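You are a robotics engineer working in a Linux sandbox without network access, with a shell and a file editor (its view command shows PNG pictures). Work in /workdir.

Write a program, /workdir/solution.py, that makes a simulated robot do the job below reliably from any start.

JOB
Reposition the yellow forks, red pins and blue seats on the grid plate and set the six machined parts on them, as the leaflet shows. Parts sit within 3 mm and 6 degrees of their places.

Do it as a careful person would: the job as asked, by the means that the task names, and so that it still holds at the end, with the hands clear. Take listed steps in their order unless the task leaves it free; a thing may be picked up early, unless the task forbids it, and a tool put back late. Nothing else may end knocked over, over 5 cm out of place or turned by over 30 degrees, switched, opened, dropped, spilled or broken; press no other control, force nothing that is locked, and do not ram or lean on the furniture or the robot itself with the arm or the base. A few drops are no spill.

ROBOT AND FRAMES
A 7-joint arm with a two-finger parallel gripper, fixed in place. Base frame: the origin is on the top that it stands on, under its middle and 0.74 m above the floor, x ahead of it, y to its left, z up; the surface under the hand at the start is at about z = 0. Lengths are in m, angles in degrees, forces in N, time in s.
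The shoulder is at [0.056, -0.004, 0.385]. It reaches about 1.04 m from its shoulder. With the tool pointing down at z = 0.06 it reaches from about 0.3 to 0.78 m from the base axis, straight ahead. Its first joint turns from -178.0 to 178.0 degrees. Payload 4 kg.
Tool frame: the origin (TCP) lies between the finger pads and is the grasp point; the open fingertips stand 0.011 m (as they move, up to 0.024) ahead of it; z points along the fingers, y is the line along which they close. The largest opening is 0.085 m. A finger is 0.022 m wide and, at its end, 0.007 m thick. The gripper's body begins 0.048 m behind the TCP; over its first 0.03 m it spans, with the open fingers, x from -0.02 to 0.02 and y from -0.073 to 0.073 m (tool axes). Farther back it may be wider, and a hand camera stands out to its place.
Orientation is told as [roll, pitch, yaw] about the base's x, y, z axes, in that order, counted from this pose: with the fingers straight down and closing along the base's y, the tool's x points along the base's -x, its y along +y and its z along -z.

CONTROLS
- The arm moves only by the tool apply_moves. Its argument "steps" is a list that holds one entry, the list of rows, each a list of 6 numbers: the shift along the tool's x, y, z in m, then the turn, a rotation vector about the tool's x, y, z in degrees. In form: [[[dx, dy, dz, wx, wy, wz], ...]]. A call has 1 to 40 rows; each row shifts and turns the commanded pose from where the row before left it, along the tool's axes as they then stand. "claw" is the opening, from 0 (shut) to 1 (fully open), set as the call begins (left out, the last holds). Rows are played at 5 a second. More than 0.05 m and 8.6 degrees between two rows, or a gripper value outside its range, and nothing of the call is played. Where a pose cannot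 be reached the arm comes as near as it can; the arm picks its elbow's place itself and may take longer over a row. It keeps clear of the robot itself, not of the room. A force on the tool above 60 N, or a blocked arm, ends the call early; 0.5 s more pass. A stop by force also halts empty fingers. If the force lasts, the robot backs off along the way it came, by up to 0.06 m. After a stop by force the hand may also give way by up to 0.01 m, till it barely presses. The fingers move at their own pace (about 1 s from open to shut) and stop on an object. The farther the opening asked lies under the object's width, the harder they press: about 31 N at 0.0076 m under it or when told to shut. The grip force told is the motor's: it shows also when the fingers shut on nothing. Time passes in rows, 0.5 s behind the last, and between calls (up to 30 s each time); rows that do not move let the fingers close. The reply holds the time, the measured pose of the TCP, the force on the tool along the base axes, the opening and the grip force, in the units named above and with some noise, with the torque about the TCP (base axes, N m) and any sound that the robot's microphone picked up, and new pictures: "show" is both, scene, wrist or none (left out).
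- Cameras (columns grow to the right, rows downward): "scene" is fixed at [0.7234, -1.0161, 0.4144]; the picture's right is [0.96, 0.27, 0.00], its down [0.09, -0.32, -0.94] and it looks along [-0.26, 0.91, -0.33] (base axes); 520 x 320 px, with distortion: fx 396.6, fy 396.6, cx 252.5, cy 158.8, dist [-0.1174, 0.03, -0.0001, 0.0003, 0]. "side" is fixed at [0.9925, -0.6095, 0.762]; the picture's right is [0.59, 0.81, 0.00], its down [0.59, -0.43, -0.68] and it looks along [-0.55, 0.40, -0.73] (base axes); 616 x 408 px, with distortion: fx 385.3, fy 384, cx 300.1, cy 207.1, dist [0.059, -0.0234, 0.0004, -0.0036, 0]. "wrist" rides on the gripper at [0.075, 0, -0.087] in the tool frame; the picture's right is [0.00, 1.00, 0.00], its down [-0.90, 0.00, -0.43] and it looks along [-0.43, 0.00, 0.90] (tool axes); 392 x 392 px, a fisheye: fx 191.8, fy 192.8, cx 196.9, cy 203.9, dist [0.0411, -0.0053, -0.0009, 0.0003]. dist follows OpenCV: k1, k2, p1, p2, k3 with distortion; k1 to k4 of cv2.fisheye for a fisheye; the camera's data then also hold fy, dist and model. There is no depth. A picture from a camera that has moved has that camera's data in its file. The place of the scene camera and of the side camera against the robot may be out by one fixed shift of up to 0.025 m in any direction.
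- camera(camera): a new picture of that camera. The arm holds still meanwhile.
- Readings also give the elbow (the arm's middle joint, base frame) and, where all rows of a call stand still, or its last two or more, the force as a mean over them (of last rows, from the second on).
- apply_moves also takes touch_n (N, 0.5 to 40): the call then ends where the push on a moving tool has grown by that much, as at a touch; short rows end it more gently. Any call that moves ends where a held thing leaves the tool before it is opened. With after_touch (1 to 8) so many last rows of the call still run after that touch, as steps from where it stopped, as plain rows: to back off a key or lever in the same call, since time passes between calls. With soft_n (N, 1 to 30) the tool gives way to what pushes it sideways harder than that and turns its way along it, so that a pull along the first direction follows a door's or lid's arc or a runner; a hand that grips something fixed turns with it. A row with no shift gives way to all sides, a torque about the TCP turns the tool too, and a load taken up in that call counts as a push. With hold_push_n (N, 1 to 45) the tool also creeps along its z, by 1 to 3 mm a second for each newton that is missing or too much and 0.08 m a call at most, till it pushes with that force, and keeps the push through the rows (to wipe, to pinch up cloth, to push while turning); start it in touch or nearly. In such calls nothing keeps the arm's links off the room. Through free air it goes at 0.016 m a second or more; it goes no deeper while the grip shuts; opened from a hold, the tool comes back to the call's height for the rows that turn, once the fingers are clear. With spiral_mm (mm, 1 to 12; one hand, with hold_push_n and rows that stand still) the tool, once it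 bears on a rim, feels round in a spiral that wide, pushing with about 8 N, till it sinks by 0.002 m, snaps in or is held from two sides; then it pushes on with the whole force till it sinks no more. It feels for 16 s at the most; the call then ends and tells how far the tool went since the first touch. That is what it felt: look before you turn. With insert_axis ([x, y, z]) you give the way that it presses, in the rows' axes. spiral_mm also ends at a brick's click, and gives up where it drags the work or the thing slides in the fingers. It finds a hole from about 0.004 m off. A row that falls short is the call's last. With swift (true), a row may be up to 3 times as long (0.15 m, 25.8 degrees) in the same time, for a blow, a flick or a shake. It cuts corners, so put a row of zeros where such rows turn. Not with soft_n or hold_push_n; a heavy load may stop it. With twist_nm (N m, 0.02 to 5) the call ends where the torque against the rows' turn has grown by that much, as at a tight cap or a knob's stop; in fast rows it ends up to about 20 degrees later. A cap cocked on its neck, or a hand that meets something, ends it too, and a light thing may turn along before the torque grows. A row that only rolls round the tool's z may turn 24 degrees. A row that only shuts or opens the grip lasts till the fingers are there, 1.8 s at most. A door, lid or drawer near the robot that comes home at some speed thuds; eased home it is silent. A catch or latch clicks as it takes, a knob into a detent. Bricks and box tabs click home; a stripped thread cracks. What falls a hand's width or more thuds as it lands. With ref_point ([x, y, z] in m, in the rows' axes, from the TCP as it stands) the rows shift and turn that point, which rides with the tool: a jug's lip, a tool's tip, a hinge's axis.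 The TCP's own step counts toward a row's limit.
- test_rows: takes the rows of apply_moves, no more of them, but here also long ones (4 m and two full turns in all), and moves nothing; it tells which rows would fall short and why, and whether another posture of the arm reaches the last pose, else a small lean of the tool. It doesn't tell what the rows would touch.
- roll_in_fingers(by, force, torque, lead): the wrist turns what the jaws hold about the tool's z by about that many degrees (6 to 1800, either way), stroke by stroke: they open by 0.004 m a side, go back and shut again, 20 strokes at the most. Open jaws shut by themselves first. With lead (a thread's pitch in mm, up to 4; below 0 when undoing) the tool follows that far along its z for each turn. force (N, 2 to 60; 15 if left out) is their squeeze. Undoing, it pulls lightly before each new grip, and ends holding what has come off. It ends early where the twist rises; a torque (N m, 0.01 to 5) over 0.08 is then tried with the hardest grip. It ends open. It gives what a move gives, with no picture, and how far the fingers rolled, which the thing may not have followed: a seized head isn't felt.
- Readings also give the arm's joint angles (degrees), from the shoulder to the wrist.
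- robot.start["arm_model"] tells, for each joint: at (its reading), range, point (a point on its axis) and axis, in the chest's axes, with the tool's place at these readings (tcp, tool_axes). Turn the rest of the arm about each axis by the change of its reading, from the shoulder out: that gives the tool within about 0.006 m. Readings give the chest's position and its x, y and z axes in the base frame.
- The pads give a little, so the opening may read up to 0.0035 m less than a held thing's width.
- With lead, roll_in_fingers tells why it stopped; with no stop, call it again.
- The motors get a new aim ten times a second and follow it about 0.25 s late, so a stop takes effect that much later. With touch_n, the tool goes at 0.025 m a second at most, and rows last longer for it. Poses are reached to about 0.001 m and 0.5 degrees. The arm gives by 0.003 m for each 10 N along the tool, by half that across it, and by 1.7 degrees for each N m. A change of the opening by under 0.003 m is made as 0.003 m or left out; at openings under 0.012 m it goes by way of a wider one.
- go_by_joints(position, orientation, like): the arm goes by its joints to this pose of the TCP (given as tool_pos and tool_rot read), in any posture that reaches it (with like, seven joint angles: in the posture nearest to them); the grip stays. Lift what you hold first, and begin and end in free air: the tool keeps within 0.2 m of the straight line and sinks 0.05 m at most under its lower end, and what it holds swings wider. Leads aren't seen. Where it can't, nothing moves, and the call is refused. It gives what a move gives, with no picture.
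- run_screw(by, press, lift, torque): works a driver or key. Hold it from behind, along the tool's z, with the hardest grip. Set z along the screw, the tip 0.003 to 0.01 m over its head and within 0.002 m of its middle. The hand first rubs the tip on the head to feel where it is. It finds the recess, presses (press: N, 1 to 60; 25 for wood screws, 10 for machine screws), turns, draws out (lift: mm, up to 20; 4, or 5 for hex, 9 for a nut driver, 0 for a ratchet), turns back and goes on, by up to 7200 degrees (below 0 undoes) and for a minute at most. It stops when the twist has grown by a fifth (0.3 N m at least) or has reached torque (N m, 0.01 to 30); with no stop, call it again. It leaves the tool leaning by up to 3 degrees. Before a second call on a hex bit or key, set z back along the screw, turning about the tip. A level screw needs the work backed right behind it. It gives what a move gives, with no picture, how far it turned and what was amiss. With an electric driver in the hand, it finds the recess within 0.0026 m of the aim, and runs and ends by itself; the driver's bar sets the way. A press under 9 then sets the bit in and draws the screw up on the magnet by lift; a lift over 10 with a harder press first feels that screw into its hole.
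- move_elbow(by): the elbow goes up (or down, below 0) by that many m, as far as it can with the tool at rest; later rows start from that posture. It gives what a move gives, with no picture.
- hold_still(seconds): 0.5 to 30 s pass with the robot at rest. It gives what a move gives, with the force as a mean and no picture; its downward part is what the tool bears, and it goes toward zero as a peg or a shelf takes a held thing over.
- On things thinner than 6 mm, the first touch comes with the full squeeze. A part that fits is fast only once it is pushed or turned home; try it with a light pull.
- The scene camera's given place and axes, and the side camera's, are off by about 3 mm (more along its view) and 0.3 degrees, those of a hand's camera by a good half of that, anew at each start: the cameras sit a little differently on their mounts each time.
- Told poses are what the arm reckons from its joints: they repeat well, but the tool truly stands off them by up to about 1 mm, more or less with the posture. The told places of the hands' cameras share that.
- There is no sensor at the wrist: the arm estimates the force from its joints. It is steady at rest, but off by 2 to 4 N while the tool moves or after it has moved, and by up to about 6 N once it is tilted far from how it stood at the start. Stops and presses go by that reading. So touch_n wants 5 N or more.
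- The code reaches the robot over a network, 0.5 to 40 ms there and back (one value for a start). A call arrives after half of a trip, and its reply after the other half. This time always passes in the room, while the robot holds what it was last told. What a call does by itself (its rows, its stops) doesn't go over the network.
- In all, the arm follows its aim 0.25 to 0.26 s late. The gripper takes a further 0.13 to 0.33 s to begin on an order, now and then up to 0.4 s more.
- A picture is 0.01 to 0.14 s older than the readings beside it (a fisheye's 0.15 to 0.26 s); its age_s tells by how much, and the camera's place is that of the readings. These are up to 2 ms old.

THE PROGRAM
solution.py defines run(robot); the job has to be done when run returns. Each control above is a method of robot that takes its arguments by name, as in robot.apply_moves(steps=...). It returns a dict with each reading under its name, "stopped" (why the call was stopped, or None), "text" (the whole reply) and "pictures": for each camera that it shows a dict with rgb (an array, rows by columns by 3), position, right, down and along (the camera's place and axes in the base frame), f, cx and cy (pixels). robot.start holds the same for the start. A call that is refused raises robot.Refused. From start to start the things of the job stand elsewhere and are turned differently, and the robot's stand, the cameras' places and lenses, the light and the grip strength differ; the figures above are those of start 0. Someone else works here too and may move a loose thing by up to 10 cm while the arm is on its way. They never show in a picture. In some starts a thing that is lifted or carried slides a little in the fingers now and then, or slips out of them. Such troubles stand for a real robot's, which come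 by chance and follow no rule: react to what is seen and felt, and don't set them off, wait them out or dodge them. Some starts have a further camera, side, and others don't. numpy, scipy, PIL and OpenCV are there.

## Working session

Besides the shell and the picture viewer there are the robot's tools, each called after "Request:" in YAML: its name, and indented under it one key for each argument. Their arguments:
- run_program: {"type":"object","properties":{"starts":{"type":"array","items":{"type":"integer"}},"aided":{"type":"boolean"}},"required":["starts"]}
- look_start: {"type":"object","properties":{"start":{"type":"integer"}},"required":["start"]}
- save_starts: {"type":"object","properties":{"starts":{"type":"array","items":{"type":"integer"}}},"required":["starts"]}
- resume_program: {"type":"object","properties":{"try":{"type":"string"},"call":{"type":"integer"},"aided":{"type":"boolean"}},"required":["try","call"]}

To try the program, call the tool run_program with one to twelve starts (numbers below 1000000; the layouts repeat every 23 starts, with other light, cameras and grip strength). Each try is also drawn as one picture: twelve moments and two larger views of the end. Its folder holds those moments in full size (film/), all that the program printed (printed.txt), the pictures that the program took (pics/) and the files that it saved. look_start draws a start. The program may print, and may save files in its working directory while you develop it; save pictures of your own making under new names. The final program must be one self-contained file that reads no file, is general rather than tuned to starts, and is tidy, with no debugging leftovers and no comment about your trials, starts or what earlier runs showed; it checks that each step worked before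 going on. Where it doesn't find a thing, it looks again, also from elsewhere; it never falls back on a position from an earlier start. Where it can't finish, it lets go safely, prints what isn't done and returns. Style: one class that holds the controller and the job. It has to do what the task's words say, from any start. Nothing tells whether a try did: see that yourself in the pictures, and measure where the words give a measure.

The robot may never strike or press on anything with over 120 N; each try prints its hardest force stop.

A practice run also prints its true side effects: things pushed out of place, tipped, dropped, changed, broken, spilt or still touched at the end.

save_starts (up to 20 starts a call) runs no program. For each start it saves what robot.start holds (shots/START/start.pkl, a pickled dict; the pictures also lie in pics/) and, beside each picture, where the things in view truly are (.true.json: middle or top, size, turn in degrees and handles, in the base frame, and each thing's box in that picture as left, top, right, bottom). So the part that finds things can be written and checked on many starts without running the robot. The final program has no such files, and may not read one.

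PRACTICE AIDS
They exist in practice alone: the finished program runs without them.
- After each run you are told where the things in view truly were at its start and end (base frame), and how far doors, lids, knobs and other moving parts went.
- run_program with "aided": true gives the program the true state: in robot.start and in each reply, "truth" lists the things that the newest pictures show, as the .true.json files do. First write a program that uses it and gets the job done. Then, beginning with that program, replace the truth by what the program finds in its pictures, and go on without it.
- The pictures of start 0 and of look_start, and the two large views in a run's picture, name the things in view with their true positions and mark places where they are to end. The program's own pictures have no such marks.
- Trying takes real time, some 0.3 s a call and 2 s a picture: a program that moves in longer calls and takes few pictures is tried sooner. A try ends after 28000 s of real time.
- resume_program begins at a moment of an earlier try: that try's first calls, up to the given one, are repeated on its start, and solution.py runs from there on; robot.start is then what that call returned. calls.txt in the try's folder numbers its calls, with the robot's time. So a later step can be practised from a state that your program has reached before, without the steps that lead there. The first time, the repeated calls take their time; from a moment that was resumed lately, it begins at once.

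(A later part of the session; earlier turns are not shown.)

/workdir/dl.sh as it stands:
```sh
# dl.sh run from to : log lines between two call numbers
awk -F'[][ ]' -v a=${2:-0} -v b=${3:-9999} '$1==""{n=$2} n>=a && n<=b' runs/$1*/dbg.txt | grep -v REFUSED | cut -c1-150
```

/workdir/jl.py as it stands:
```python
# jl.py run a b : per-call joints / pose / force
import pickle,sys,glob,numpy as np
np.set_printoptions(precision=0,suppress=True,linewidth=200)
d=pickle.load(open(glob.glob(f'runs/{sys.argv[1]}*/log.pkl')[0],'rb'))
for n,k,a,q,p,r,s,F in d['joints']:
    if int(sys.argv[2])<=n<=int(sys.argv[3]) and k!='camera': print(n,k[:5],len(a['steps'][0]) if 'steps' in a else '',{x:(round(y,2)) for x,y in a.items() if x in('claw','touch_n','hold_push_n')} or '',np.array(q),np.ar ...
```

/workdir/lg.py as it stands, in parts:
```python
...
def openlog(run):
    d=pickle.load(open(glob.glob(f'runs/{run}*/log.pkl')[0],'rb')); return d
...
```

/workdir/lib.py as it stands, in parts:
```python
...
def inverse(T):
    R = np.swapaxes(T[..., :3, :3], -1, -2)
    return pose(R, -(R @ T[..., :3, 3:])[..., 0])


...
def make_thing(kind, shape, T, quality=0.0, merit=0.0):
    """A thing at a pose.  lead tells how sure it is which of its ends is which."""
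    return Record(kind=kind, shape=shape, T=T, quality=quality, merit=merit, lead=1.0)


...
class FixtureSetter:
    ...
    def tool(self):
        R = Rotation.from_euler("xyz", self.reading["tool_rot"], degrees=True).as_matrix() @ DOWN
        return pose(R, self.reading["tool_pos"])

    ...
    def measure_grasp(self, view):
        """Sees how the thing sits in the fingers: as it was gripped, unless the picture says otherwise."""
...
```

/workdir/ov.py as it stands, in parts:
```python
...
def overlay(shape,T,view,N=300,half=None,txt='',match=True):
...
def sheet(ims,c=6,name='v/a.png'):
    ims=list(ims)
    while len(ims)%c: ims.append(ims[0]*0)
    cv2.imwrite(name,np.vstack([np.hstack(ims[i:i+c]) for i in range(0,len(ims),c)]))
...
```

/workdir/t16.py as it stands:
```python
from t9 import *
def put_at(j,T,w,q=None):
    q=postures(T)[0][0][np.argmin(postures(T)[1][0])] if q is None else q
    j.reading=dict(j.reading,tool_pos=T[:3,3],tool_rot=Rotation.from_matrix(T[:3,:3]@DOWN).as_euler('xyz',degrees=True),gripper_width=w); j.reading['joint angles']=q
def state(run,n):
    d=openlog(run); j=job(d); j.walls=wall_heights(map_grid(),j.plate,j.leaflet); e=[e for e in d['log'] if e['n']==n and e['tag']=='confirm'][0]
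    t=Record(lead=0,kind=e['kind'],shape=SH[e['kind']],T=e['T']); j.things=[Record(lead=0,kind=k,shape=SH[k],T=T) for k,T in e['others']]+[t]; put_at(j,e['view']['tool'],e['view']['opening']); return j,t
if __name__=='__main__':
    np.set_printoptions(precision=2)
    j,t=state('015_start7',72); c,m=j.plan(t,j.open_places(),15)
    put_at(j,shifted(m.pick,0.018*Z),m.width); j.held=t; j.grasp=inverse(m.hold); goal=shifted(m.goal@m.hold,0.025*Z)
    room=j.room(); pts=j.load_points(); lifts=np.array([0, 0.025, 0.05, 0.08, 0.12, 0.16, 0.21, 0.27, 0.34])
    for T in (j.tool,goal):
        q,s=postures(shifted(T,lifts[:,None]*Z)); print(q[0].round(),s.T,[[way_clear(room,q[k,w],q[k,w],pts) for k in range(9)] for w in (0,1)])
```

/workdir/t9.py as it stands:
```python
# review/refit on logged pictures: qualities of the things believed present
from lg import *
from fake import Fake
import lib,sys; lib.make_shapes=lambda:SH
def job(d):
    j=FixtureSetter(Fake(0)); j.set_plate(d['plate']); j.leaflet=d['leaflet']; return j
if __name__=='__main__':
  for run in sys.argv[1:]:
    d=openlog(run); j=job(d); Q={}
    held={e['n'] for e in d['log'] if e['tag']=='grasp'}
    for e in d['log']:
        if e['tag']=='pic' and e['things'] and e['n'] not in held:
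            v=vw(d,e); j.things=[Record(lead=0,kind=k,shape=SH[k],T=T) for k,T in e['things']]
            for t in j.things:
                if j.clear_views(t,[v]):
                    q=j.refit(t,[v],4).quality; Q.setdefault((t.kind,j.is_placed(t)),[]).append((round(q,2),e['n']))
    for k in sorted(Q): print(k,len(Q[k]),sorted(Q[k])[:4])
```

View /workdir/v/a.png

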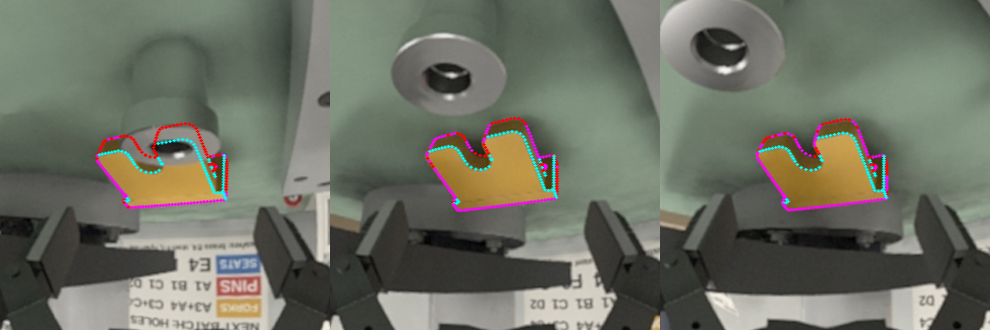

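```bash
cd /workdir && export OMP_NUM_THREADS=1 OPENBLAS_NUM_THREADS=1 && python3 jl.py 022_start31 225 230; python3 jl.py 022_start31 245 248; grep -n "tilt 28/0\|tilt 22/0\|tilt 16/4\|tilt 10/0" runs/02*/dbg.txt | cut -c1-40; sh dl.sh 022_start43 226 250 | cut -c1-120; cat > t29.py <<'E'
from t16 import *
ims=[]
for run,n in (('022_start43',232),('022_start43',403),('020_start6',150)):
    d=openlog(run); e=[e for e in d['log'] if e['n']==n and e['tag']=='grasp'][0]; v=vw(d,e); j=job(d); put_at(j,v.tool,v.opening); j.held=make_thing('pin',SH['pin'],e['T']); j.grasp=inverse(j.tool)@e['T']; j.picked=e['picked']
    ims.append(overlay(SH['pin'],e['T'],v,330)); j.measure_grasp(v); ims.append(overlay(SH['pin'],j.tool@j.grasp,v,330))
sheet(ims[::2]+ims[1::2],3)
E
rm -f v/a.png; python3 t29.py
```

```text
226 apply 5 {'claw': 1.0} [ 33.  49.   1. 135. -12.  11.   7.] [236. 119.  47.] [   0.  -16. -154.] [0. 2. 1.] 
227 apply 4 {'touch_n': 10} [ 32.  52.   0. 135. -12.   8.   7.] [232. 118.  32.] [   0.  -16. -153.] [1. 1. 0.] 
228 apply 1 {'claw': 0.0} [ 30.  51.  -0. 135. -11.   9.   8.] [235. 118.  39.] [  -1.  -16. -152.] [-0.  2.  6.] stopped in row 1: the force on the tool passed its limit at 
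229 apply 1 {'claw': 1.0} [ 30.  51.  -0. 135. -11.  10.   8.] [235. 118.  40.] [  -1.  -16. -152.] [1. 1. 1.] 
230 apply 4  [ 32.  41.   2. 133. -10.  22.   7.] [248. 124.  91.] [  -1.  -16. -152.] [0. 2. 1.] 
246 apply 1 {'claw': 0.0} [ 20.  36.  -2. 123.  -4.  44. 130.] [273. 109. 147.] [-16.  17. -33.] [0. 2. 0.] 
247 apply 40  [ 43.  50.  54. 138. -54.  64. -58.] [199. 109. 143.] [32. -0. 61.] [ 0.  2. -1.] stopped in row 40: the arm was blocked (forearm on something
248 apply 1 {'claw': 0.0} [ 43.  50.  54. 138. -54.  64. -58.] [199. 109. 143.] [32. -0. 62.] [ 0.  2. -2.] 
runs/020_start6/dbg.txt:46:[150 t303] gr
runs/022_start21/dbg.txt:128:[364 t695] 
runs/022_start40/dbg.txt:79:[232 t439] g
runs/022_start43/dbg.txt:152:[403 t874] 
[228 t454] dragged
[228 t454] forget pin [583.2 119.6  31.9]
[228 t454] SEARCH ['pin']
[232 t460] searched; missing []
[234 t466] confirm pin q 0.58 moved 4.8 177.6 err [ 1.8 -1.4 -0.1] tilt 90/90  lead 0.04
[234 t466] DRAG pin [582.3 121.6  31.9]
[240 t485] dragged
[240 t485] forget pin [582.3 121.6  31.9]
[240 t485] SEARCH ['pin']
[246 t493] searched; missing []
[248 t500] confirm pin q 0.50 moved 1.3 0.7 err [ 1.5 -1.5 -0.2] tilt 90/90  lead 0.13
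[248 t500] DRAG pin [585.2 122.1  31.8]Traceback (most recent call last):
  File "/workdir/t29.py", line 4, in <module>
    d=openlog(run); e=[e for e in d['log'] if e['n']==n and e['tag']=='grasp'][0]; v=vw(d,e); j=job(d); put_at(j,v.tool,v.opening); j.held=make_thing('pin',SH['pin'],e['T']); j.grasp=inverse(j.tool)@e['T']; j.picked=e['picked']
                      ~~~~~~~~~~~~~~~~~~~~~~~~~~~~~~~~~~~~~~~~~~~~~~~~~~~~~~~~^^^
IndexError: list index out of range
```

View /workdir/v/a.png

```text
The path /workdir/v/a.png does not exist. Please provide a valid path.
```

```bash
cd /workdir && export OMP_NUM_THREADS=1 OPENBLAS_NUM_THREADS=1 && sed -i "s/('022_start43',232)/('022_start40',232)/" t29.py && python3 t29.py; sh dl.sh 022_start40 226 245 | cut -c1-120; grep -c DRAG runs/02*/dbg.txt | grep -v ":0"; grep -h DRAG runs/022_start43/dbg.txt runs/022_start22/dbg.txt runs/022_start26/dbg.txt
```

```text
[232 t439] grasp w 23.6 [-3.5  0.3  6.4] [ 0.2 28.   0.3] err [ 0.   3.6 -4.4] tilt 28/0
[235 t439] DROPPED pin [379.5 179.   92.6]
*** Trying again: the pin slipped.
[235 t444] RECOVER pin 0.0
[236 t446] forget pin [682.1 -29.1  11.8]
[238 t448] SEARCH ['pin']
[244 t460] searched; missing []
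runs/020_start6/dbg.txt:1
runs/020_start9/dbg.txt:23
runs/022_start31/dbg.txt:8
runs/022_start39/dbg.txt:15
runs/022_start43/dbg.txt:7
[222 t434] DRAG pin [583.2 119.6  31.9]
[234 t466] DRAG pin [582.3 121.6  31.9]
[248 t500] DRAG pin [585.2 122.1  31.8]
[268 t553] DRAG pin [569.  132.2  31.8]
[294 t624] DRAG pin [560.  108.7  31.8]
[308 t664] DRAG pin [562.5 107.9  23.5]
[339 t743] DRAG pin [560.   61.8  11.9]
```

View /workdir/v/a.png

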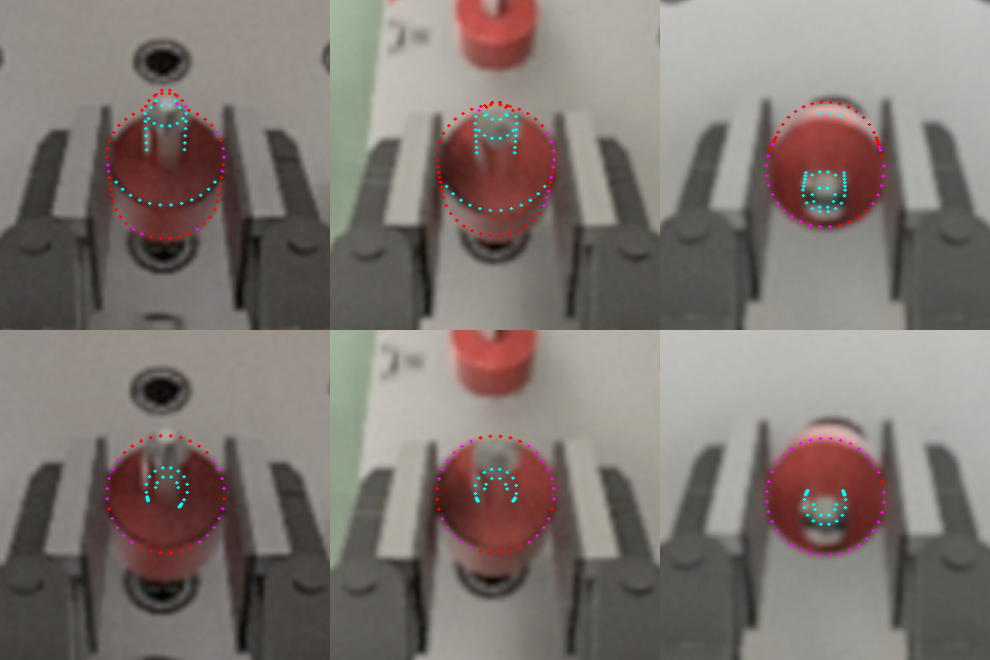

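```bash
cd /workdir && wc -l src/*.py && ls runs | tail -30
```

```text
    89 src/a_head.py
   135 src/b_shapes.py
    61 src/c_cam.py
   123 src/d_plate.py
   156 src/e_fit.py
   286 src/f_find.py
   184 src/g_arm.py
   266 src/h_plan.py
   354 src/k_ctl.py
   343 src/l_job.py
  1997 total
016_start9
017_start9
018_start0
018_start12
018_start2
018_start20
018_start5
018_start7
019_start12
020_start1
020_start10
020_start11
020_start12
020_start13
020_start15
020_start16
020_start18
020_start4
020_start6
020_start8
020_start9
021_start8
022_start19
022_start21
022_start22
022_start26
022_start31
022_start39
022_start40
022_start43
```

```bash
cd /workdir && cat src/a_head.py src/b_shapes.py src/c_cam.py
```

```text
"""Sets up the fixture plate as its leaflet shows.

Every thing is found by fitting its shape to the hand camera's pictures.  A
grip is chosen that suits both where the thing lies and where it belongs; if
there is none, the thing is first set down somewhere handier.  The thing in the
hand and the plate's holes are measured in one picture just before it goes in,
and every step is checked by eye before the next.  Poses are 4 x 4 matrices in
the base frame, lengths are in metres.
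"""
import functools
import itertools
from types import SimpleNamespace as Record

import cv2
import numpy as np
from scipy.optimize import least_squares
from scipy.spatial.transform import Rotation

MM = 0.001
X, Y, Z = np.eye(3)
DOWN = np.diag([-1.0, 1.0, -1.0])


# ---------------------------------------------------------------- geometry

def unit(v):
    v = np.asarray(v, float)
    return v / (np.linalg.norm(v, axis=-1, keepdims=True) + 1e-12)


def turn(axis, degrees):
    """Rotation matrix (or a stack of them) about an axis."""
    a = np.radians(degrees)[..., None, None]
    K = np.cross(np.eye(3), unit(axis))
    return np.eye(3) + np.sin(a) * K + (1 - np.cos(a)) * (K @ K)


def pose(R=np.eye(3), p=(0, 0, 0)):
    R, p = np.asarray(R, float), np.asarray(p, float)
    T = np.zeros(np.broadcast_shapes(R.shape[:-2], p.shape[:-1]) + (4, 4))
    T[..., :3, :3], T[..., :3, 3], T[..., 3, 3] = R, p, 1
    return T


def inverse(T):
    R = np.swapaxes(T[..., :3, :3], -1, -2)
    return pose(R, -(R @ T[..., :3, 3:])[..., 0])


def carry(T, points):
    """The points (n x 3) moved by a pose, or by each of a stack of poses."""
    points = np.asarray(points, float)
    if T.ndim == 2:
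        return points @ T[:3, :3].T + T[:3, 3]
    if points.ndim == 1:
        return T[..., :3, :3] @ points + T[..., :3, 3]
    return points @ np.swapaxes(T[..., :3, :3], -1, -2) + T[..., None, :3, 3]


def shifted(T, by):
    return pose(T[..., :3, :3], T[..., :3, 3] + by)


def small_pose(x):
    """The pose given by a shift and a rotation vector."""
    return pose(Rotation.from_rotvec(x[3:6]).as_matrix(), x[:3])


def rotation_vector(R):
    return Rotation.from_matrix(R).as_rotvec()


def angle_between(a, b):
    return np.degrees(np.arccos(np.clip(np.sum(unit(a) * unit(b), -1), -1, 1)))


def twist(A, B):
    """The angle by which two poses differ."""
    return np.degrees(np.arccos(np.clip((np.sum(A[..., :3, :3] * B[..., :3, :3], (-1, -2)) - 1) / 2, -1, 1)))


def heading(v):
    return np.degrees(np.arctan2(v[..., 1], v[..., 0]))


def wrap(degrees):
    return (degrees + 180) % 360 - 180


# ---------------------------------------------------------------- the things
# A thing is a few prisms, in mm, standing upright on the origin, x along it.

def rectangle(x0, x1, y0, y1):
    return np.array([[x0, y0], [x1, y0], [x1, y1], [x0, y1]], float)


def arc(x, y, radius, start, end, count):
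    a = np.radians(np.linspace(start, end, count))
    return np.stack([x + radius * np.cos(a), y + radius * np.sin(a)], 1)


def disc(radius, x=0, y=0, sides=36):
    return arc(x, y, radius, 0, 360, sides + 1)[:-1]


def prism(outline, axis, low, high, colour):
    frame = {"x": [Y, Z, X], "y": [X, Z, Y], "z": [X, Y, Z]}[axis]
    return Record(outline=outline * MM, frame=np.array(frame), low=low * MM, high=high * MM, colour=colour)


def prism_distance(part, points):
    """Signed distance from the points to a prism."""
    step, size = 0.25 * MM, 800
    mask = np.zeros((size, size), np.uint8)
    cv2.fillPoly(mask, [np.round((part.outline / step + size / 2) * 16).astype(np.int32)], 1, shift=4)
    flat = (cv2.distanceTransform(1 - mask, cv2.DIST_L2, 5) - cv2.distanceTransform(mask, cv2.DIST_L2, 5)) * step
    local = points @ part.frame.T
    across = sample(flat, local[..., :2] / step + size / 2, 0.1)
    along = np.maximum(part.low - local[..., 2], local[..., 2] - part.high)
    return np.maximum(across, along)


def prism_edges(part, spacing=2.5 * MM):
    """Points on a prism's edges: place, direction and the two faces' normals."""
    a, b = part.outline, np.roll(part.outline, -1, 0)
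    tangents = np.c_[unit(b - a), np.zeros(len(a))]
    normals = np.cross(tangents, Z)
    rows = []
    for k in range(len(a)):
        count = max(1, round(np.linalg.norm(b[k] - a[k]) / spacing))
        for s, (w, cap) in itertools.product((np.arange(count) + 0.5) / count, ((part.low, -Z), (part.high, Z))):
            rows.append([np.r_[a[k] + s * (b[k] - a[k]), w], tangents[k], normals[k], cap])
        count = max(1, round((part.high - part.low) / spacing))
        for s in (np.arange(count) + 0.5) / count:
            rows.append([np.r_[a[k], part.low + s * (part.high - part.low)], Z, normals[k - 1], normals[k]])
    return np.array(rows) @ part.frame


def make_shape(parts, bores=()):
    """Everything that is needed to see, grip and avoid a thing.

    bores are the mouths of its holes: middle (mm), outward normal, radius (mm).
    """
    edges, colours = [], []
    for part in parts:
        e = prism_edges(part)
        outside = e[:, 0] + unit(e[:, 2] + e[:, 3]) * 0.4 * MM
        free = np.ones(len(e), bool)
        for other in parts:
            if other is not part:
                free &= prism_distance(other, outside) > 0.45 * MM
        edges.append(e[free])
        colours += [part.colour] * free.sum()
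    for middle, normal, radius in bores:
        ring = turn(normal, np.arange(0, 360, 20)) @ unit(np.cross(normal, [1, 1, 1]))
        edges.append(np.stack([(middle + ring * radius) * MM, np.cross(normal, ring), -ring, ring * 0 + normal], 1))
        colours += ["bore"] * len(ring)
    edges = np.concatenate(edges)
    low = np.round(edges[:, 0].min(0), 3) - 3 * MM
    high = edges[:, 0].max(0) + 3.5 * MM
    cells = np.stack(np.meshgrid(*[np.arange(a, b, MM) for a, b in zip(low, high)], indexing="ij"), -1)
    each = np.stack([prism_distance(part, cells) for part in parts])
    field = each.min(0)
    skin = (field < 0) & (field > -1.2 * MM)
    main = parts[0].colour
    core = each[[part.colour == main for part in parts]].min(0)
    inner = cells[(core < -1.5 * MM) & (core > -3 * MM)]
    return Record(edges=edges, colours=np.array(colours), colour=main, low=low, field=field,
                  middle=(edges[:, 0].min(0) + edges[:, 0].max(0)) / 2,
                  sharp=np.sum(edges[:, 2] * edges[:, 3], 1) < 0.7,
                  skin=spread(np.r_[edges[:, 0], cells[skin]], 260), inner=spread(inner, 48),
                  bare=cells[skin & (core > 0.5 * MM)], solid=cells[skin])


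def spread(points, count):
    """Some of the points, as far apart from each other as can be."""
    chosen, gaps = [], np.linalg.norm(points - points.mean(0), axis=1)
    for k in range(count):
        chosen.append(points[np.argmax(gaps)])
        new = np.linalg.norm(points - chosen[-1], axis=1)
        gaps = np.minimum(gaps, new) if k else new
    return np.array(chosen)


def depth_in(shape, points):
    """How deep the points (in the thing's frame) lie inside it; below 0 outside."""
    index = np.clip(np.round((points - shape.low) / MM).astype(int), 0, np.array(shape.field.shape) - 1)
    return -shape.field[index[..., 0], index[..., 1], index[..., 2]]


def make_shapes():
    upright = np.r_[[[-34, 22.3], [34, 22.3]], arc(27.5, 68.5, 6.5, 0, 90, 5), [[12.5, 75], [9, 71.5]],
                    arc(0, 60, 9, 0, -180, 9), [[-9, 71.5], [-12.5, 75]], arc(-27.5, 68.5, 6.5, 90, 180, 5)]
    boss = np.r_[[[-18, 9.7], [18, 9.7]], arc(8, 34, 10, 0, 90, 4), arc(-8, 34, 10, 90, 180, 4)]
    shapes = {
        "fork": make_shape([prism(rectangle(-40, 40, -13.6, 22), "z", 13, 22.3, "yellow"),
                            prism(upright, "y", 8.3, 22, "yellow"),
                            prism(disc(4.7, -30, sides=16), "z", 0.5, 13, "metal"),
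                            prism(disc(4.7, 30, sides=16), "z", 0.5, 13, "metal")],
                           [((x, -1.7, 22.3), Z, 3.75) for x in (-30, 30)]),
        "pin": make_shape([prism(disc(11.85), "z", 13, 28.2, "red"), prism(disc(4.9, sides=16), "z", 0.3, 13, "metal"),
                           prism(disc(3.8, sides=16), "z", 28.2, 43, "metal"),
                           prism(disc(2, sides=8), "z", 43, 46.5, "metal")]),
        "seat": make_shape([prism(disc(18.9), "z", 12.7, 35.4, "blue"), prism(disc(5.1, sides=16), "z", 0.3, 12.7, "metal")],
                           [((0, 0, 35.4), Z, 15.6)]),
        "shaft": make_shape([prism(disc(13.86, sides=6), "x", -35, 35, "brass"),
                             prism(disc(7.75, sides=24), "x", -59.6, -35, "brass"),
                             prism(disc(7.75, sides=24), "x", 35, 59.6, "brass")]),
        "pillow block": make_shape([prism(rectangle(-42, 42, -16, 16), "z", 0.3, 9.7, "metal"),
                                    prism(boss, "y", -16, 16, "metal")],
                                   [((x, 0, z), n, 4.6) for x in (-30, 30) for z, n in ((0.3, -Z), (9.7, Z))]
                                   + [((0, 16 * s, 26), s * Y, 8.5) for s in (-1, 1)]),
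        "tie bar": make_shape([prism(rectangle(-53.7, 53.7, -10.9, 10.9), "z", 0, 15, "black")],
                              [((x, 0, z), n, 4.5) for x in (-42.5, 42.5) for z, n in ((0, -Z), (15, Z))]),
    }
    for name, colour in (("brass bush", "brass"), ("steel bush", "metal"), ("nylon bush", "metal")):
        shapes[name] = make_shape([prism(disc(17), "z", 29.6, 38.6, colour), prism(disc(14), "z", 0, 29.6, colour)],
                                  [((0, 0, 38.6), Z, 6.9), ((0, 0, 0), -Z, 6.9)])
    for kind, shape in shapes.items():
        shape.ways, shape.leanings = (resting(kind, shape, lies) for lies in (LYING[kind], leanings(kind)))
        shape.grips = make_grips(kind, shape)
    return shapes


# ---------------------------------------------------------------- pictures

def make_view(picture, mount=np.eye(4), tool=None, opening=0.0):
    """A picture with its camera's pose (mount corrects the told one) and the hand that it rides on."""
    u, _, vt = np.linalg.svd(np.stack([picture[k] for k in ("right", "down", "along")], 1))
    told = pose(u @ vt, picture["position"])
    return Record(rgb=np.asarray(picture["rgb"])[..., :3], told=told, T=told @ mount, tool=tool, opening=opening,
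                  plate=None, f=np.array([picture["f"], picture.get("fy", picture["f"])]),
                  c=np.array([picture["cx"], picture["cy"]]),
                  dist=np.array(picture.get("dist", np.zeros(5)), float),
                  fisheye=picture.get("model") == "fisheye")


def project(view, points):
    x = (np.asarray(points) - view.T[:3, 3]) @ view.T[:3, :3]
    k = view.dist
    if view.fisheye:
        r = np.hypot(x[..., 0], x[..., 1]) + 1e-12
        a = np.arctan2(r, x[..., 2])
        s = np.minimum(a * a, 3.0)
        gain = a * (1 + s * (k[0] + s * (k[1] + s * (k[2] + s * k[3])))) / r
    else:
        depth = np.maximum(x[..., 2], 1e-3)
        s = np.minimum((x[..., 0] ** 2 + x[..., 1] ** 2) / depth ** 2, 1.5)
        gain = (1 + s * (k[0] + s * k[1])) / depth
    return x[..., :2] * gain[..., None] * view.f + view.c


def rays(view, pixels):
    """Unit directions, in the base frame, in which the pixels look."""
    d = (np.asarray(pixels, float) - view.c) / view.f
    seen = np.linalg.norm(d, axis=-1) + 1e-12
    k, a = view.dist, seen
    for _ in range(6):
        s = a * a
        a = seen / (1 + s * (k[0] + s * (k[1] + (s * (k[2] + s * k[3]) if view.fisheye else 0))))
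    a = a if view.fisheye else np.arctan(a)
    local = np.concatenate([d * (np.sin(a) / seen)[..., None], np.cos(a)[..., None]], -1)
    return local @ view.T[:3, :3].T


def on_level(view, pixels, z):
    """Where the pixels' rays meet the level z (far off if they never do)."""
    d = rays(view, pixels)
    return view.T[:3, 3] + d * ((z - view.T[2, 3]) / np.minimum(d[..., 2], -1e-3))[..., None]


def sample(image, pixels, border=0.0):
    """The image's values at the pixels (any shape x 2), interpolated."""
    flat = np.clip(np.asarray(pixels, np.float32).reshape(-1, 2), -9, 4000)
    count = len(flat)
    flat = np.concatenate([flat, np.zeros((1024 - count % 1024, 2), np.float32)]).reshape(-1, 1024, 2)
    values = cv2.remap(image, flat, None, cv2.INTER_LINEAR, borderValue=(border,) * 4)
    return values.reshape(-1, *image.shape[2:])[:count].reshape(np.shape(pixels)[:-1] + image.shape[2:])


def level_grid(xs, ys, z):
    gx, gy = np.meshgrid(xs, ys)
    return np.stack([gx, gy, np.full_like(gx, z)], -1)
```

```bash
cd /workdir && cat src/d_plate.py src/e_fit.py
```

```text
# ---------------------------------------------------------------- the plate

PITCH, PLATE_TOP = 60 * MM, 20 * MM
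PLATE_HALF = np.array([220, 125]) * MM
PLATE_BOX = np.r_[-PLATE_HALF, -PLATE_TOP], np.r_[PLATE_HALF, -1.5 * MM]
HOLE_NAMES = [column + row for column in "ABCDEFG" for row in "1234"]
HOLES = np.array([[(i - 3) * PITCH, (j - 1.5) * PITCH, 0] for i in range(7) for j in range(4)])
RED_CORNER = np.array([-213, -118, 0]) * MM


def dark_spots(view):
    """Places at the plate's height that look like its holes."""
    step = 2 * MM
    eye = view.T[:3, 3]
    grid = level_grid(np.arange(0.05, 1.1, step), np.arange(-0.85, 0.85, step), PLATE_TOP)
    flat = sample(view.rgb.astype(np.float32), project(view, grid))
    grey = np.log(flat.mean(2) + 8)
    ring = cv2.getStructuringElement(cv2.MORPH_ELLIPSE, (15, 15))
    depth = cv2.GaussianBlur(cv2.morphologyEx(grey, cv2.MORPH_BLACKHAT, ring), (0, 0), 2.5)
    peak = (depth == cv2.dilate(depth, ring)) & (depth > 0.2)
    peak &= unit(eye - grid)[..., 2] > 0.25
    order = np.argsort(-depth[peak])[:200]
    return grid[peak][order, :2]


def find_plate(view):
    """The plate's pose (x from column A to G, y from row 1 to 4), or None."""
    spots = dark_spots(view) @ [1, 1j]
    apart = spots[None] - spots[:, None]
    best, cells = 0, None
    for i, j in zip(*np.nonzero(np.triu(abs(abs(apart) - PITCH) < 5 * MM))):
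        origin, step = spots[i], apart[i, j]
        for reach in (1.5, 3.5, 6.5):
            at = (spots - origin) / step
            near = (abs(at - np.round(at)) < 0.1) & (abs(at) < reach)
            if near.sum() < 4:
                break
            design = np.stack([np.ones(near.sum()), np.round(at[near])], 1)
            origin, step = np.linalg.lstsq(design, spots[near], rcond=None)[0]
        if near.sum() > best and abs(abs(step) - PITCH) < 5 * MM:
            best, cells, lattice = near.sum(), np.round(at[near]), (origin, step)
    if best < 14:
        return None
    windows = []
    for way in (1, 1j):
        c = cells / way
        for a, b in itertools.product(range(-6, 1), range(-3, 1)):
            inside = (c.real > a - 0.5) & (c.real < a + 6.5) & (c.imag > b - 0.5) & (c.imag < b + 3.5)
            windows.append((inside.sum(), lattice[0] + lattice[1] * way * complex(a + 3, b + 1.5), lattice[1] * way))
    windows.sort(key=lambda w: -w[0])
    if windows[0][0] < max(14, windows[1][0] + 2):
        return None
    _, middle, along = windows[0]
    plates = [pose(turn(Z, np.angle(along, deg=True) + flip), [middle.real, middle.imag, PLATE_TOP])
              for flip in (0, 180)]
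    patch = RED_CORNER + level_grid(*[np.linspace(-4 * MM, 4 * MM, 5)] * 2, 0).reshape(-1, 3)
    colours = [sample(view.rgb.astype(np.float32), project(view, carry(T, patch))) for T in plates]
    red = [np.mean(c[:, 0] > 1.35 * np.maximum(c[:, 1], c[:, 2]) + 5) for c in colours]
    if abs(red[0] - red[1]) < 0.25:
        return None
    return plates[int(np.argmax(red))]


def measure_holes(view, plate, reach=6 * MM):
    """Numbers and pixels of the empty holes that the view shows clearly."""
    step, half = 0.5 * MM, 23
    slack = round(reach / step)
    radius = np.hypot(*np.mgrid[-half:half + 1, -half:half + 1]) * step
    template = (soft(radius, 5.7 * MM, MM) + soft(radius, 9 * MM, MM)).astype(np.float32)
    side = np.arange(-half - slack, half + slack + 1) * step
    patch = level_grid(side, side, 0) @ plate[:3, :3].T
    grey = view.rgb.mean(2, dtype=np.float32)
    holes = carry(plate, HOLES)
    steep = unit(view.T[:3, 3] - holes)[:, 2] > 0.3
    numbers, pixels = [], []
    for k in np.nonzero(steep & in_sight(view, holes))[0]:
        fit = cv2.matchTemplate(sample(grey, project(view, holes[k] + patch)), template, cv2.TM_CCOEFF_NORMED)
        _, top, _, (x, y) = cv2.minMaxLoc(fit)
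        if top > 0.85 and 0 < min(x, y) and max(x, y) < 2 * slack:
            lines = (fit[y, x - 1:x + 2], fit[y - 1:y + 2, x])
            fine = [0.5 * (a - c) / min(a + c - 2 * b, -1e-9) for a, b, c in lines]
            numbers.append(k)
            pixels.append(project(view, carry(plate, HOLES[k] + np.r_[np.add([x, y], fine) - slack, 0] * step)))
    return np.array(numbers, int), np.reshape(pixels, (-1, 2))


def calibrate(views, plate):
    """The plate's pose and the hand camera's true mount, from the holes in several views."""
    seen = [(view, *measure_holes(view, plate, 10 * MM)) for view in views]
    seen = [s for s in seen if len(s[1]) >= 6]
    doubt = np.r_[[20, 20, 0.3, 20], [1.5] * 3, [3] * 3, np.tile([0.5] * 3 + [0.7] * 3, len(seen))] * MM

    def place(x):
        return plate @ small_pose(np.r_[x[:3], 0, 0, x[3]])

    def misfit(x):
        errors = [x / doubt * 0.15]
        for k, (view, numbers, pixels) in enumerate(seen):
            moved = Record(**{**vars(view), "T": view.told @ small_pose(x[4:10]) @ small_pose(x[10 + 6 * k:])})
            errors.append((project(moved, carry(place(x), HOLES[numbers])) - pixels).ravel())
        return np.concatenate(errors)

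    x = least_squares(misfit, np.zeros(len(doubt)), x_scale=doubt, loss="soft_l1", f_scale=0.4).x
    return place(x), small_pose(x[4:10])


def plate_as_seen(view, plate):
    """The plate's pose according to this view, which shares the arm's small errors."""
    numbers, pixels = measure_holes(view, plate, 4 * MM)
    if len(numbers) < 3:
        return plate
    pivot = pose(p=HOLES[numbers].mean(0))
    doubt = np.array([1.5, 1.5, 1.2, 1.5, 1.5, 2]) * MM

    def place(x):
        return plate @ pivot @ small_pose(x) @ inverse(pivot)

    def misfit(x):
        return np.r_[x / doubt * 0.2, (project(view, carry(place(x), HOLES[numbers])) - pixels).ravel()]

    return place(least_squares(misfit, np.zeros(6), x_scale=doubt, loss="soft_l1", f_scale=0.3).x)


# ---------------------------------------------------------------- seeing things

def soft(value, edge, width):
    """0 well below the edge, 1 well above it."""
    return np.clip((value - edge) / width + 0.5, 0, 1)


def local_mean(values, weights, sigma):
    """At each pixel, the weighted mean of the values round it."""
    small = cv2.resize(np.dstack([values * weights, weights]).astype(np.float32), None, fx=0.25, fy=0.25,
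                       interpolation=cv2.INTER_AREA)
    both = cv2.resize(cv2.GaussianBlur(small, (0, 0), sigma / 4) + 1e-3 * cv2.GaussianBlur(small, (0, 0), sigma),
                      values.shape[::-1])
    return both[..., 0] / (both[..., 1] + 1e-9)


def classify(view, white):
    """Adds to the view, for each colour, how much each pixel has of it."""
    view.image = view.rgb.astype(np.float32) / white.astype(np.float32)
    r, g, b = np.log(cv2.GaussianBlur(view.image, (0, 0), 0.6) + 4).transpose(2, 0, 1)
    red = soft(r - g, 0.45, 0.3) * soft(b - g, -0.35, 0.2)
    blue = soft(b - (r + g) / 2, 0.3, 0.25)
    yellow = soft((r + g) / 2 - b, 0.42, 0.25) * soft(r - g, -0.1, 0.1) * soft(g - b, 0.3, 0.2)
    dull = 1 - np.maximum(np.maximum(red, blue), yellow)
    green = g - (r + b) / 2
    bench = soft(green / np.clip(local_mean(green, (green > 0.06) * dull, 12), 0.08, 0.16), 0.55, 0.45) * dull
    view.maps = {"red": red, "blue": blue, "yellow": yellow, "brass": yellow, "bench": bench,
                 "metal": dull - bench, "black": dull - bench}
    height, width = r.shape
    usable = in_sight(view, on_level(view, np.mgrid[1:width:3, 1:height:3].T, PLATE_TOP))
    view.usable = cv2.resize(cv2.erode(usable.astype(np.float32), np.ones((3, 3), np.uint8)), (width, height))


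def hidden(shape, T, points, eye, beyond=False):
    """Whether the thing itself lies between the points and the eye (or anywhere on that line)."""
    steps = np.r_[np.arange(1.5, 20, 1.5), np.arange(20, 100, 3)] * MM
    steps = np.r_[steps, 0, -steps] if beyond else steps
    local = carry(inverse(T), points)
    way = unit(carry(inverse(T), eye) - local)
    return depth_in(shape, local[:, None] + way[:, None] * steps[:, None]).max(1) > (0 if beyond else 0.8 * MM)


def visible_edges(shape, T, view, others=()):
    """The edge points that the view should show, and which of them are outline."""
    eye = view.T[:3, 3]
    points = carry(T, shape.edges[:, 0])
    way = carry(inverse(T), eye) - shape.edges[:, 0]
    front = np.einsum("nkj,nj->nk", shape.edges[:, 2:], unit(way))
    bore = shape.colours == "bore"
    outline = ((front[:, 0] > 0) != (front[:, 1] > 0)) & ~bore
    keep = np.nonzero(np.where(bore, front[:, 1] > 0.3, outline | ((front.min(1) > 0.15) & shape.sharp)))[0]
    keep = keep[in_sight(view, points[keep])]
    if view.plate is not None:
        to_plate = inverse(view.plate)
        keep = keep[~behind_box(carry(to_plate, eye), carry(to_plate, points[keep]), *PLATE_BOX)]
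    for other, place in [(shape, T), *others]:
        keep = keep[~hidden(other, place, points[keep], eye)]
    points, e = points[keep], shape.edges[keep] @ T[:3, :3].T
    out = unit(np.cross(e[:, 1], points - eye))
    out *= np.sign(np.sum(out * np.where(bore[keep, None], e[:, 2], e[:, 2] + e[:, 3]), 1))[:, None]
    pixel = np.linalg.norm(points - eye, axis=1, keepdims=True) / view.f[0]
    outline = outline[keep]
    for other, place in [(shape, T), *others]:
        if other.colour == shape.colour:
            outline &= ~hidden(other, place, points + out * np.maximum(2 * pixel, 1.5 * MM), eye, beyond=True)
    return keep, out, outline


def match_edges(shape, T, view, reach, others=()):
    """For each visible edge point, how far off (in pixels) the picture has that edge."""
    keep, out, outline = visible_edges(shape, T, view, others)
    points = carry(T, shape.edges[keep, 0])
    pixels = project(view, points)
    along = project(view, points + shape.edges[keep, 1] @ T[:3, :3].T * MM) - pixels
    normals = unit(along[:, ::-1] * [1, -1])
    normals *= np.sign(np.sum(normals * (project(view, points + out * MM) - pixels), 1))[:, None]
    offsets = np.arange(-reach - 2, reach + 2.1, 0.5)
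    line = pixels[:, None] + normals[:, None] * offsets[:, None]
    aside = unit(along)[:, None] * 0.7
    profile = (sample(view.image, line + aside) + sample(view.image, line - aside)) / 2
    change = profile[:, 4:-2] - profile[:, 2:-4]
    brightness = profile.mean(2).mean(1, keepdims=True) + 40
    strength = np.linalg.norm(change, axis=2) / brightness
    blurred = np.minimum(0.7 * np.linalg.norm(profile[:, 6:] - profile[:, :-6], axis=2) / brightness, 2 * strength)
    gate = np.ones_like(strength)
    colours = shape.colours[keep]
    for colour in set(colours):
        rows = colours == colour
        if colour == "bore":
            gate[rows] = soft(-change[rows].sum(2), 0, 10) * 0.75 + 0.25
        else:
            rows &= outline
            has = sample(view.maps[colour], line[rows])
            least = 0.02 if colour in ("red", "blue", "yellow") else 0.4
            gate[rows] = np.maximum(has[:, :-6] - has[:, 6:], least)
    offsets = offsets[3:-3]
    peak = (strength[:, 1:-1] >= strength[:, :-2]) & (strength[:, 1:-1] > strength[:, 2:])
    merit = peak * (np.maximum(strength, blurred).clip(0, 0.5) * gate)[:, 1:-1]
    best = np.argmax(merit * np.exp(-0.5 * (offsets[1:-1] / (0.7 * reach)) ** 2), 1)
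    rows = np.arange(len(keep))
    a, b, c = (strength[rows, best + k] for k in range(3))
    off = offsets[best + 1] + 0.25 * (a - c) / np.minimum(a + c - 2 * b, -1e-6)
    main = outline | (colours == "bore")
    weight = soft(merit[rows, best], 0.07, 0.1) * np.where(main, 1, 0.3)
    return Record(points=points, pixels=pixels, normals=normals, off=np.clip(off, -reach, reach), weight=weight, main=main)


def fit_pose(shape, T, views, loose, axes=np.eye(3), reach=6, around=None, others=()):
    """Moves the thing till its edges lie on the pictures'.

    loose tells how far it may well be from the pose around: three shifts (mm)
    and three turns (degrees) along the given axes.  Gives the pose and the
    share of its outline that was found.
    """
    around = T if around is None else around
    stiff = np.diag(1 / np.r_[np.array(loose[:3]) * MM, np.radians(loose[3:])]) @ np.kron(np.eye(2), axes.T)
    for span in [s for s in (9, 6, 6, 4, 4, 2.5, 2.5) if s <= reach] + [1.5, 1.5]:
        middle = carry(T, shape.middle)
        rows, offs, weights, mains = [], [], [], []
        for view in views:
            m = match_edges(shape, T, view, span, others)
            slope = np.stack([np.sum((project(view, m.points + a * 1e-4) - m.pixels) * m.normals, 1) * 1e4
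                              for a in (X, Y, Z)], 1)
            rows.append(np.c_[slope, np.cross(m.points - middle, slope)])
            offs.append(m.off), weights.append(m.weight), mains.append(m.main)
        A, off, weight, main = (np.concatenate(v) for v in (rows, offs, weights, mains))
        if main.sum() < 8:
            return T, 0.0
        gone = np.r_[middle - carry(around, shape.middle), rotation_vector(T[:3, :3] @ around[:3, :3].T)]
        step = np.zeros(6)
        for scale in (1.0, 0.5, 0.3):
            w = weight / (1 + ((off - A @ step) / (scale * span)) ** 2)
            step = np.linalg.solve(A.T @ (A * w[:, None]) + stiff.T @ stiff, A.T @ (w * off) - stiff.T @ stiff @ gone)
        T = pose(p=middle) @ small_pose(step) @ pose(p=-middle) @ T
    found = weight * np.exp(-0.5 * ((off - A @ step) / 0.6) ** 2)
    return T, float(found[main].mean())


def in_sight(view, points):
    """Whether the points fall within the picture, and neither hand nor stand hides them."""
    pixels = project(view, points)
    height, width = view.rgb.shape[:2]
    inside = np.all((pixels > 4) & (pixels < [width - 5, height - 5]), -1)
    if view.fisheye:
        inside &= np.linalg.norm(pixels - view.c, axis=-1) < 1.04 * view.f[0]
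    eye = view.T[:3, 3]
    for low, high in STAND_BOXES:
        inside &= ~behind_box(eye, points, low, high)
    if view.tool is not None:
        to_tool = inverse(view.tool)
        eye, points = carry(to_tool, eye), carry(to_tool, points)
        for low, high, _ in hand_boxes(view.opening + 2 * MM)[:9]:
            inside &= ~behind_box(eye, points, low - [MM, 0, 0], high + [MM, 0, MM])
    return inside
```

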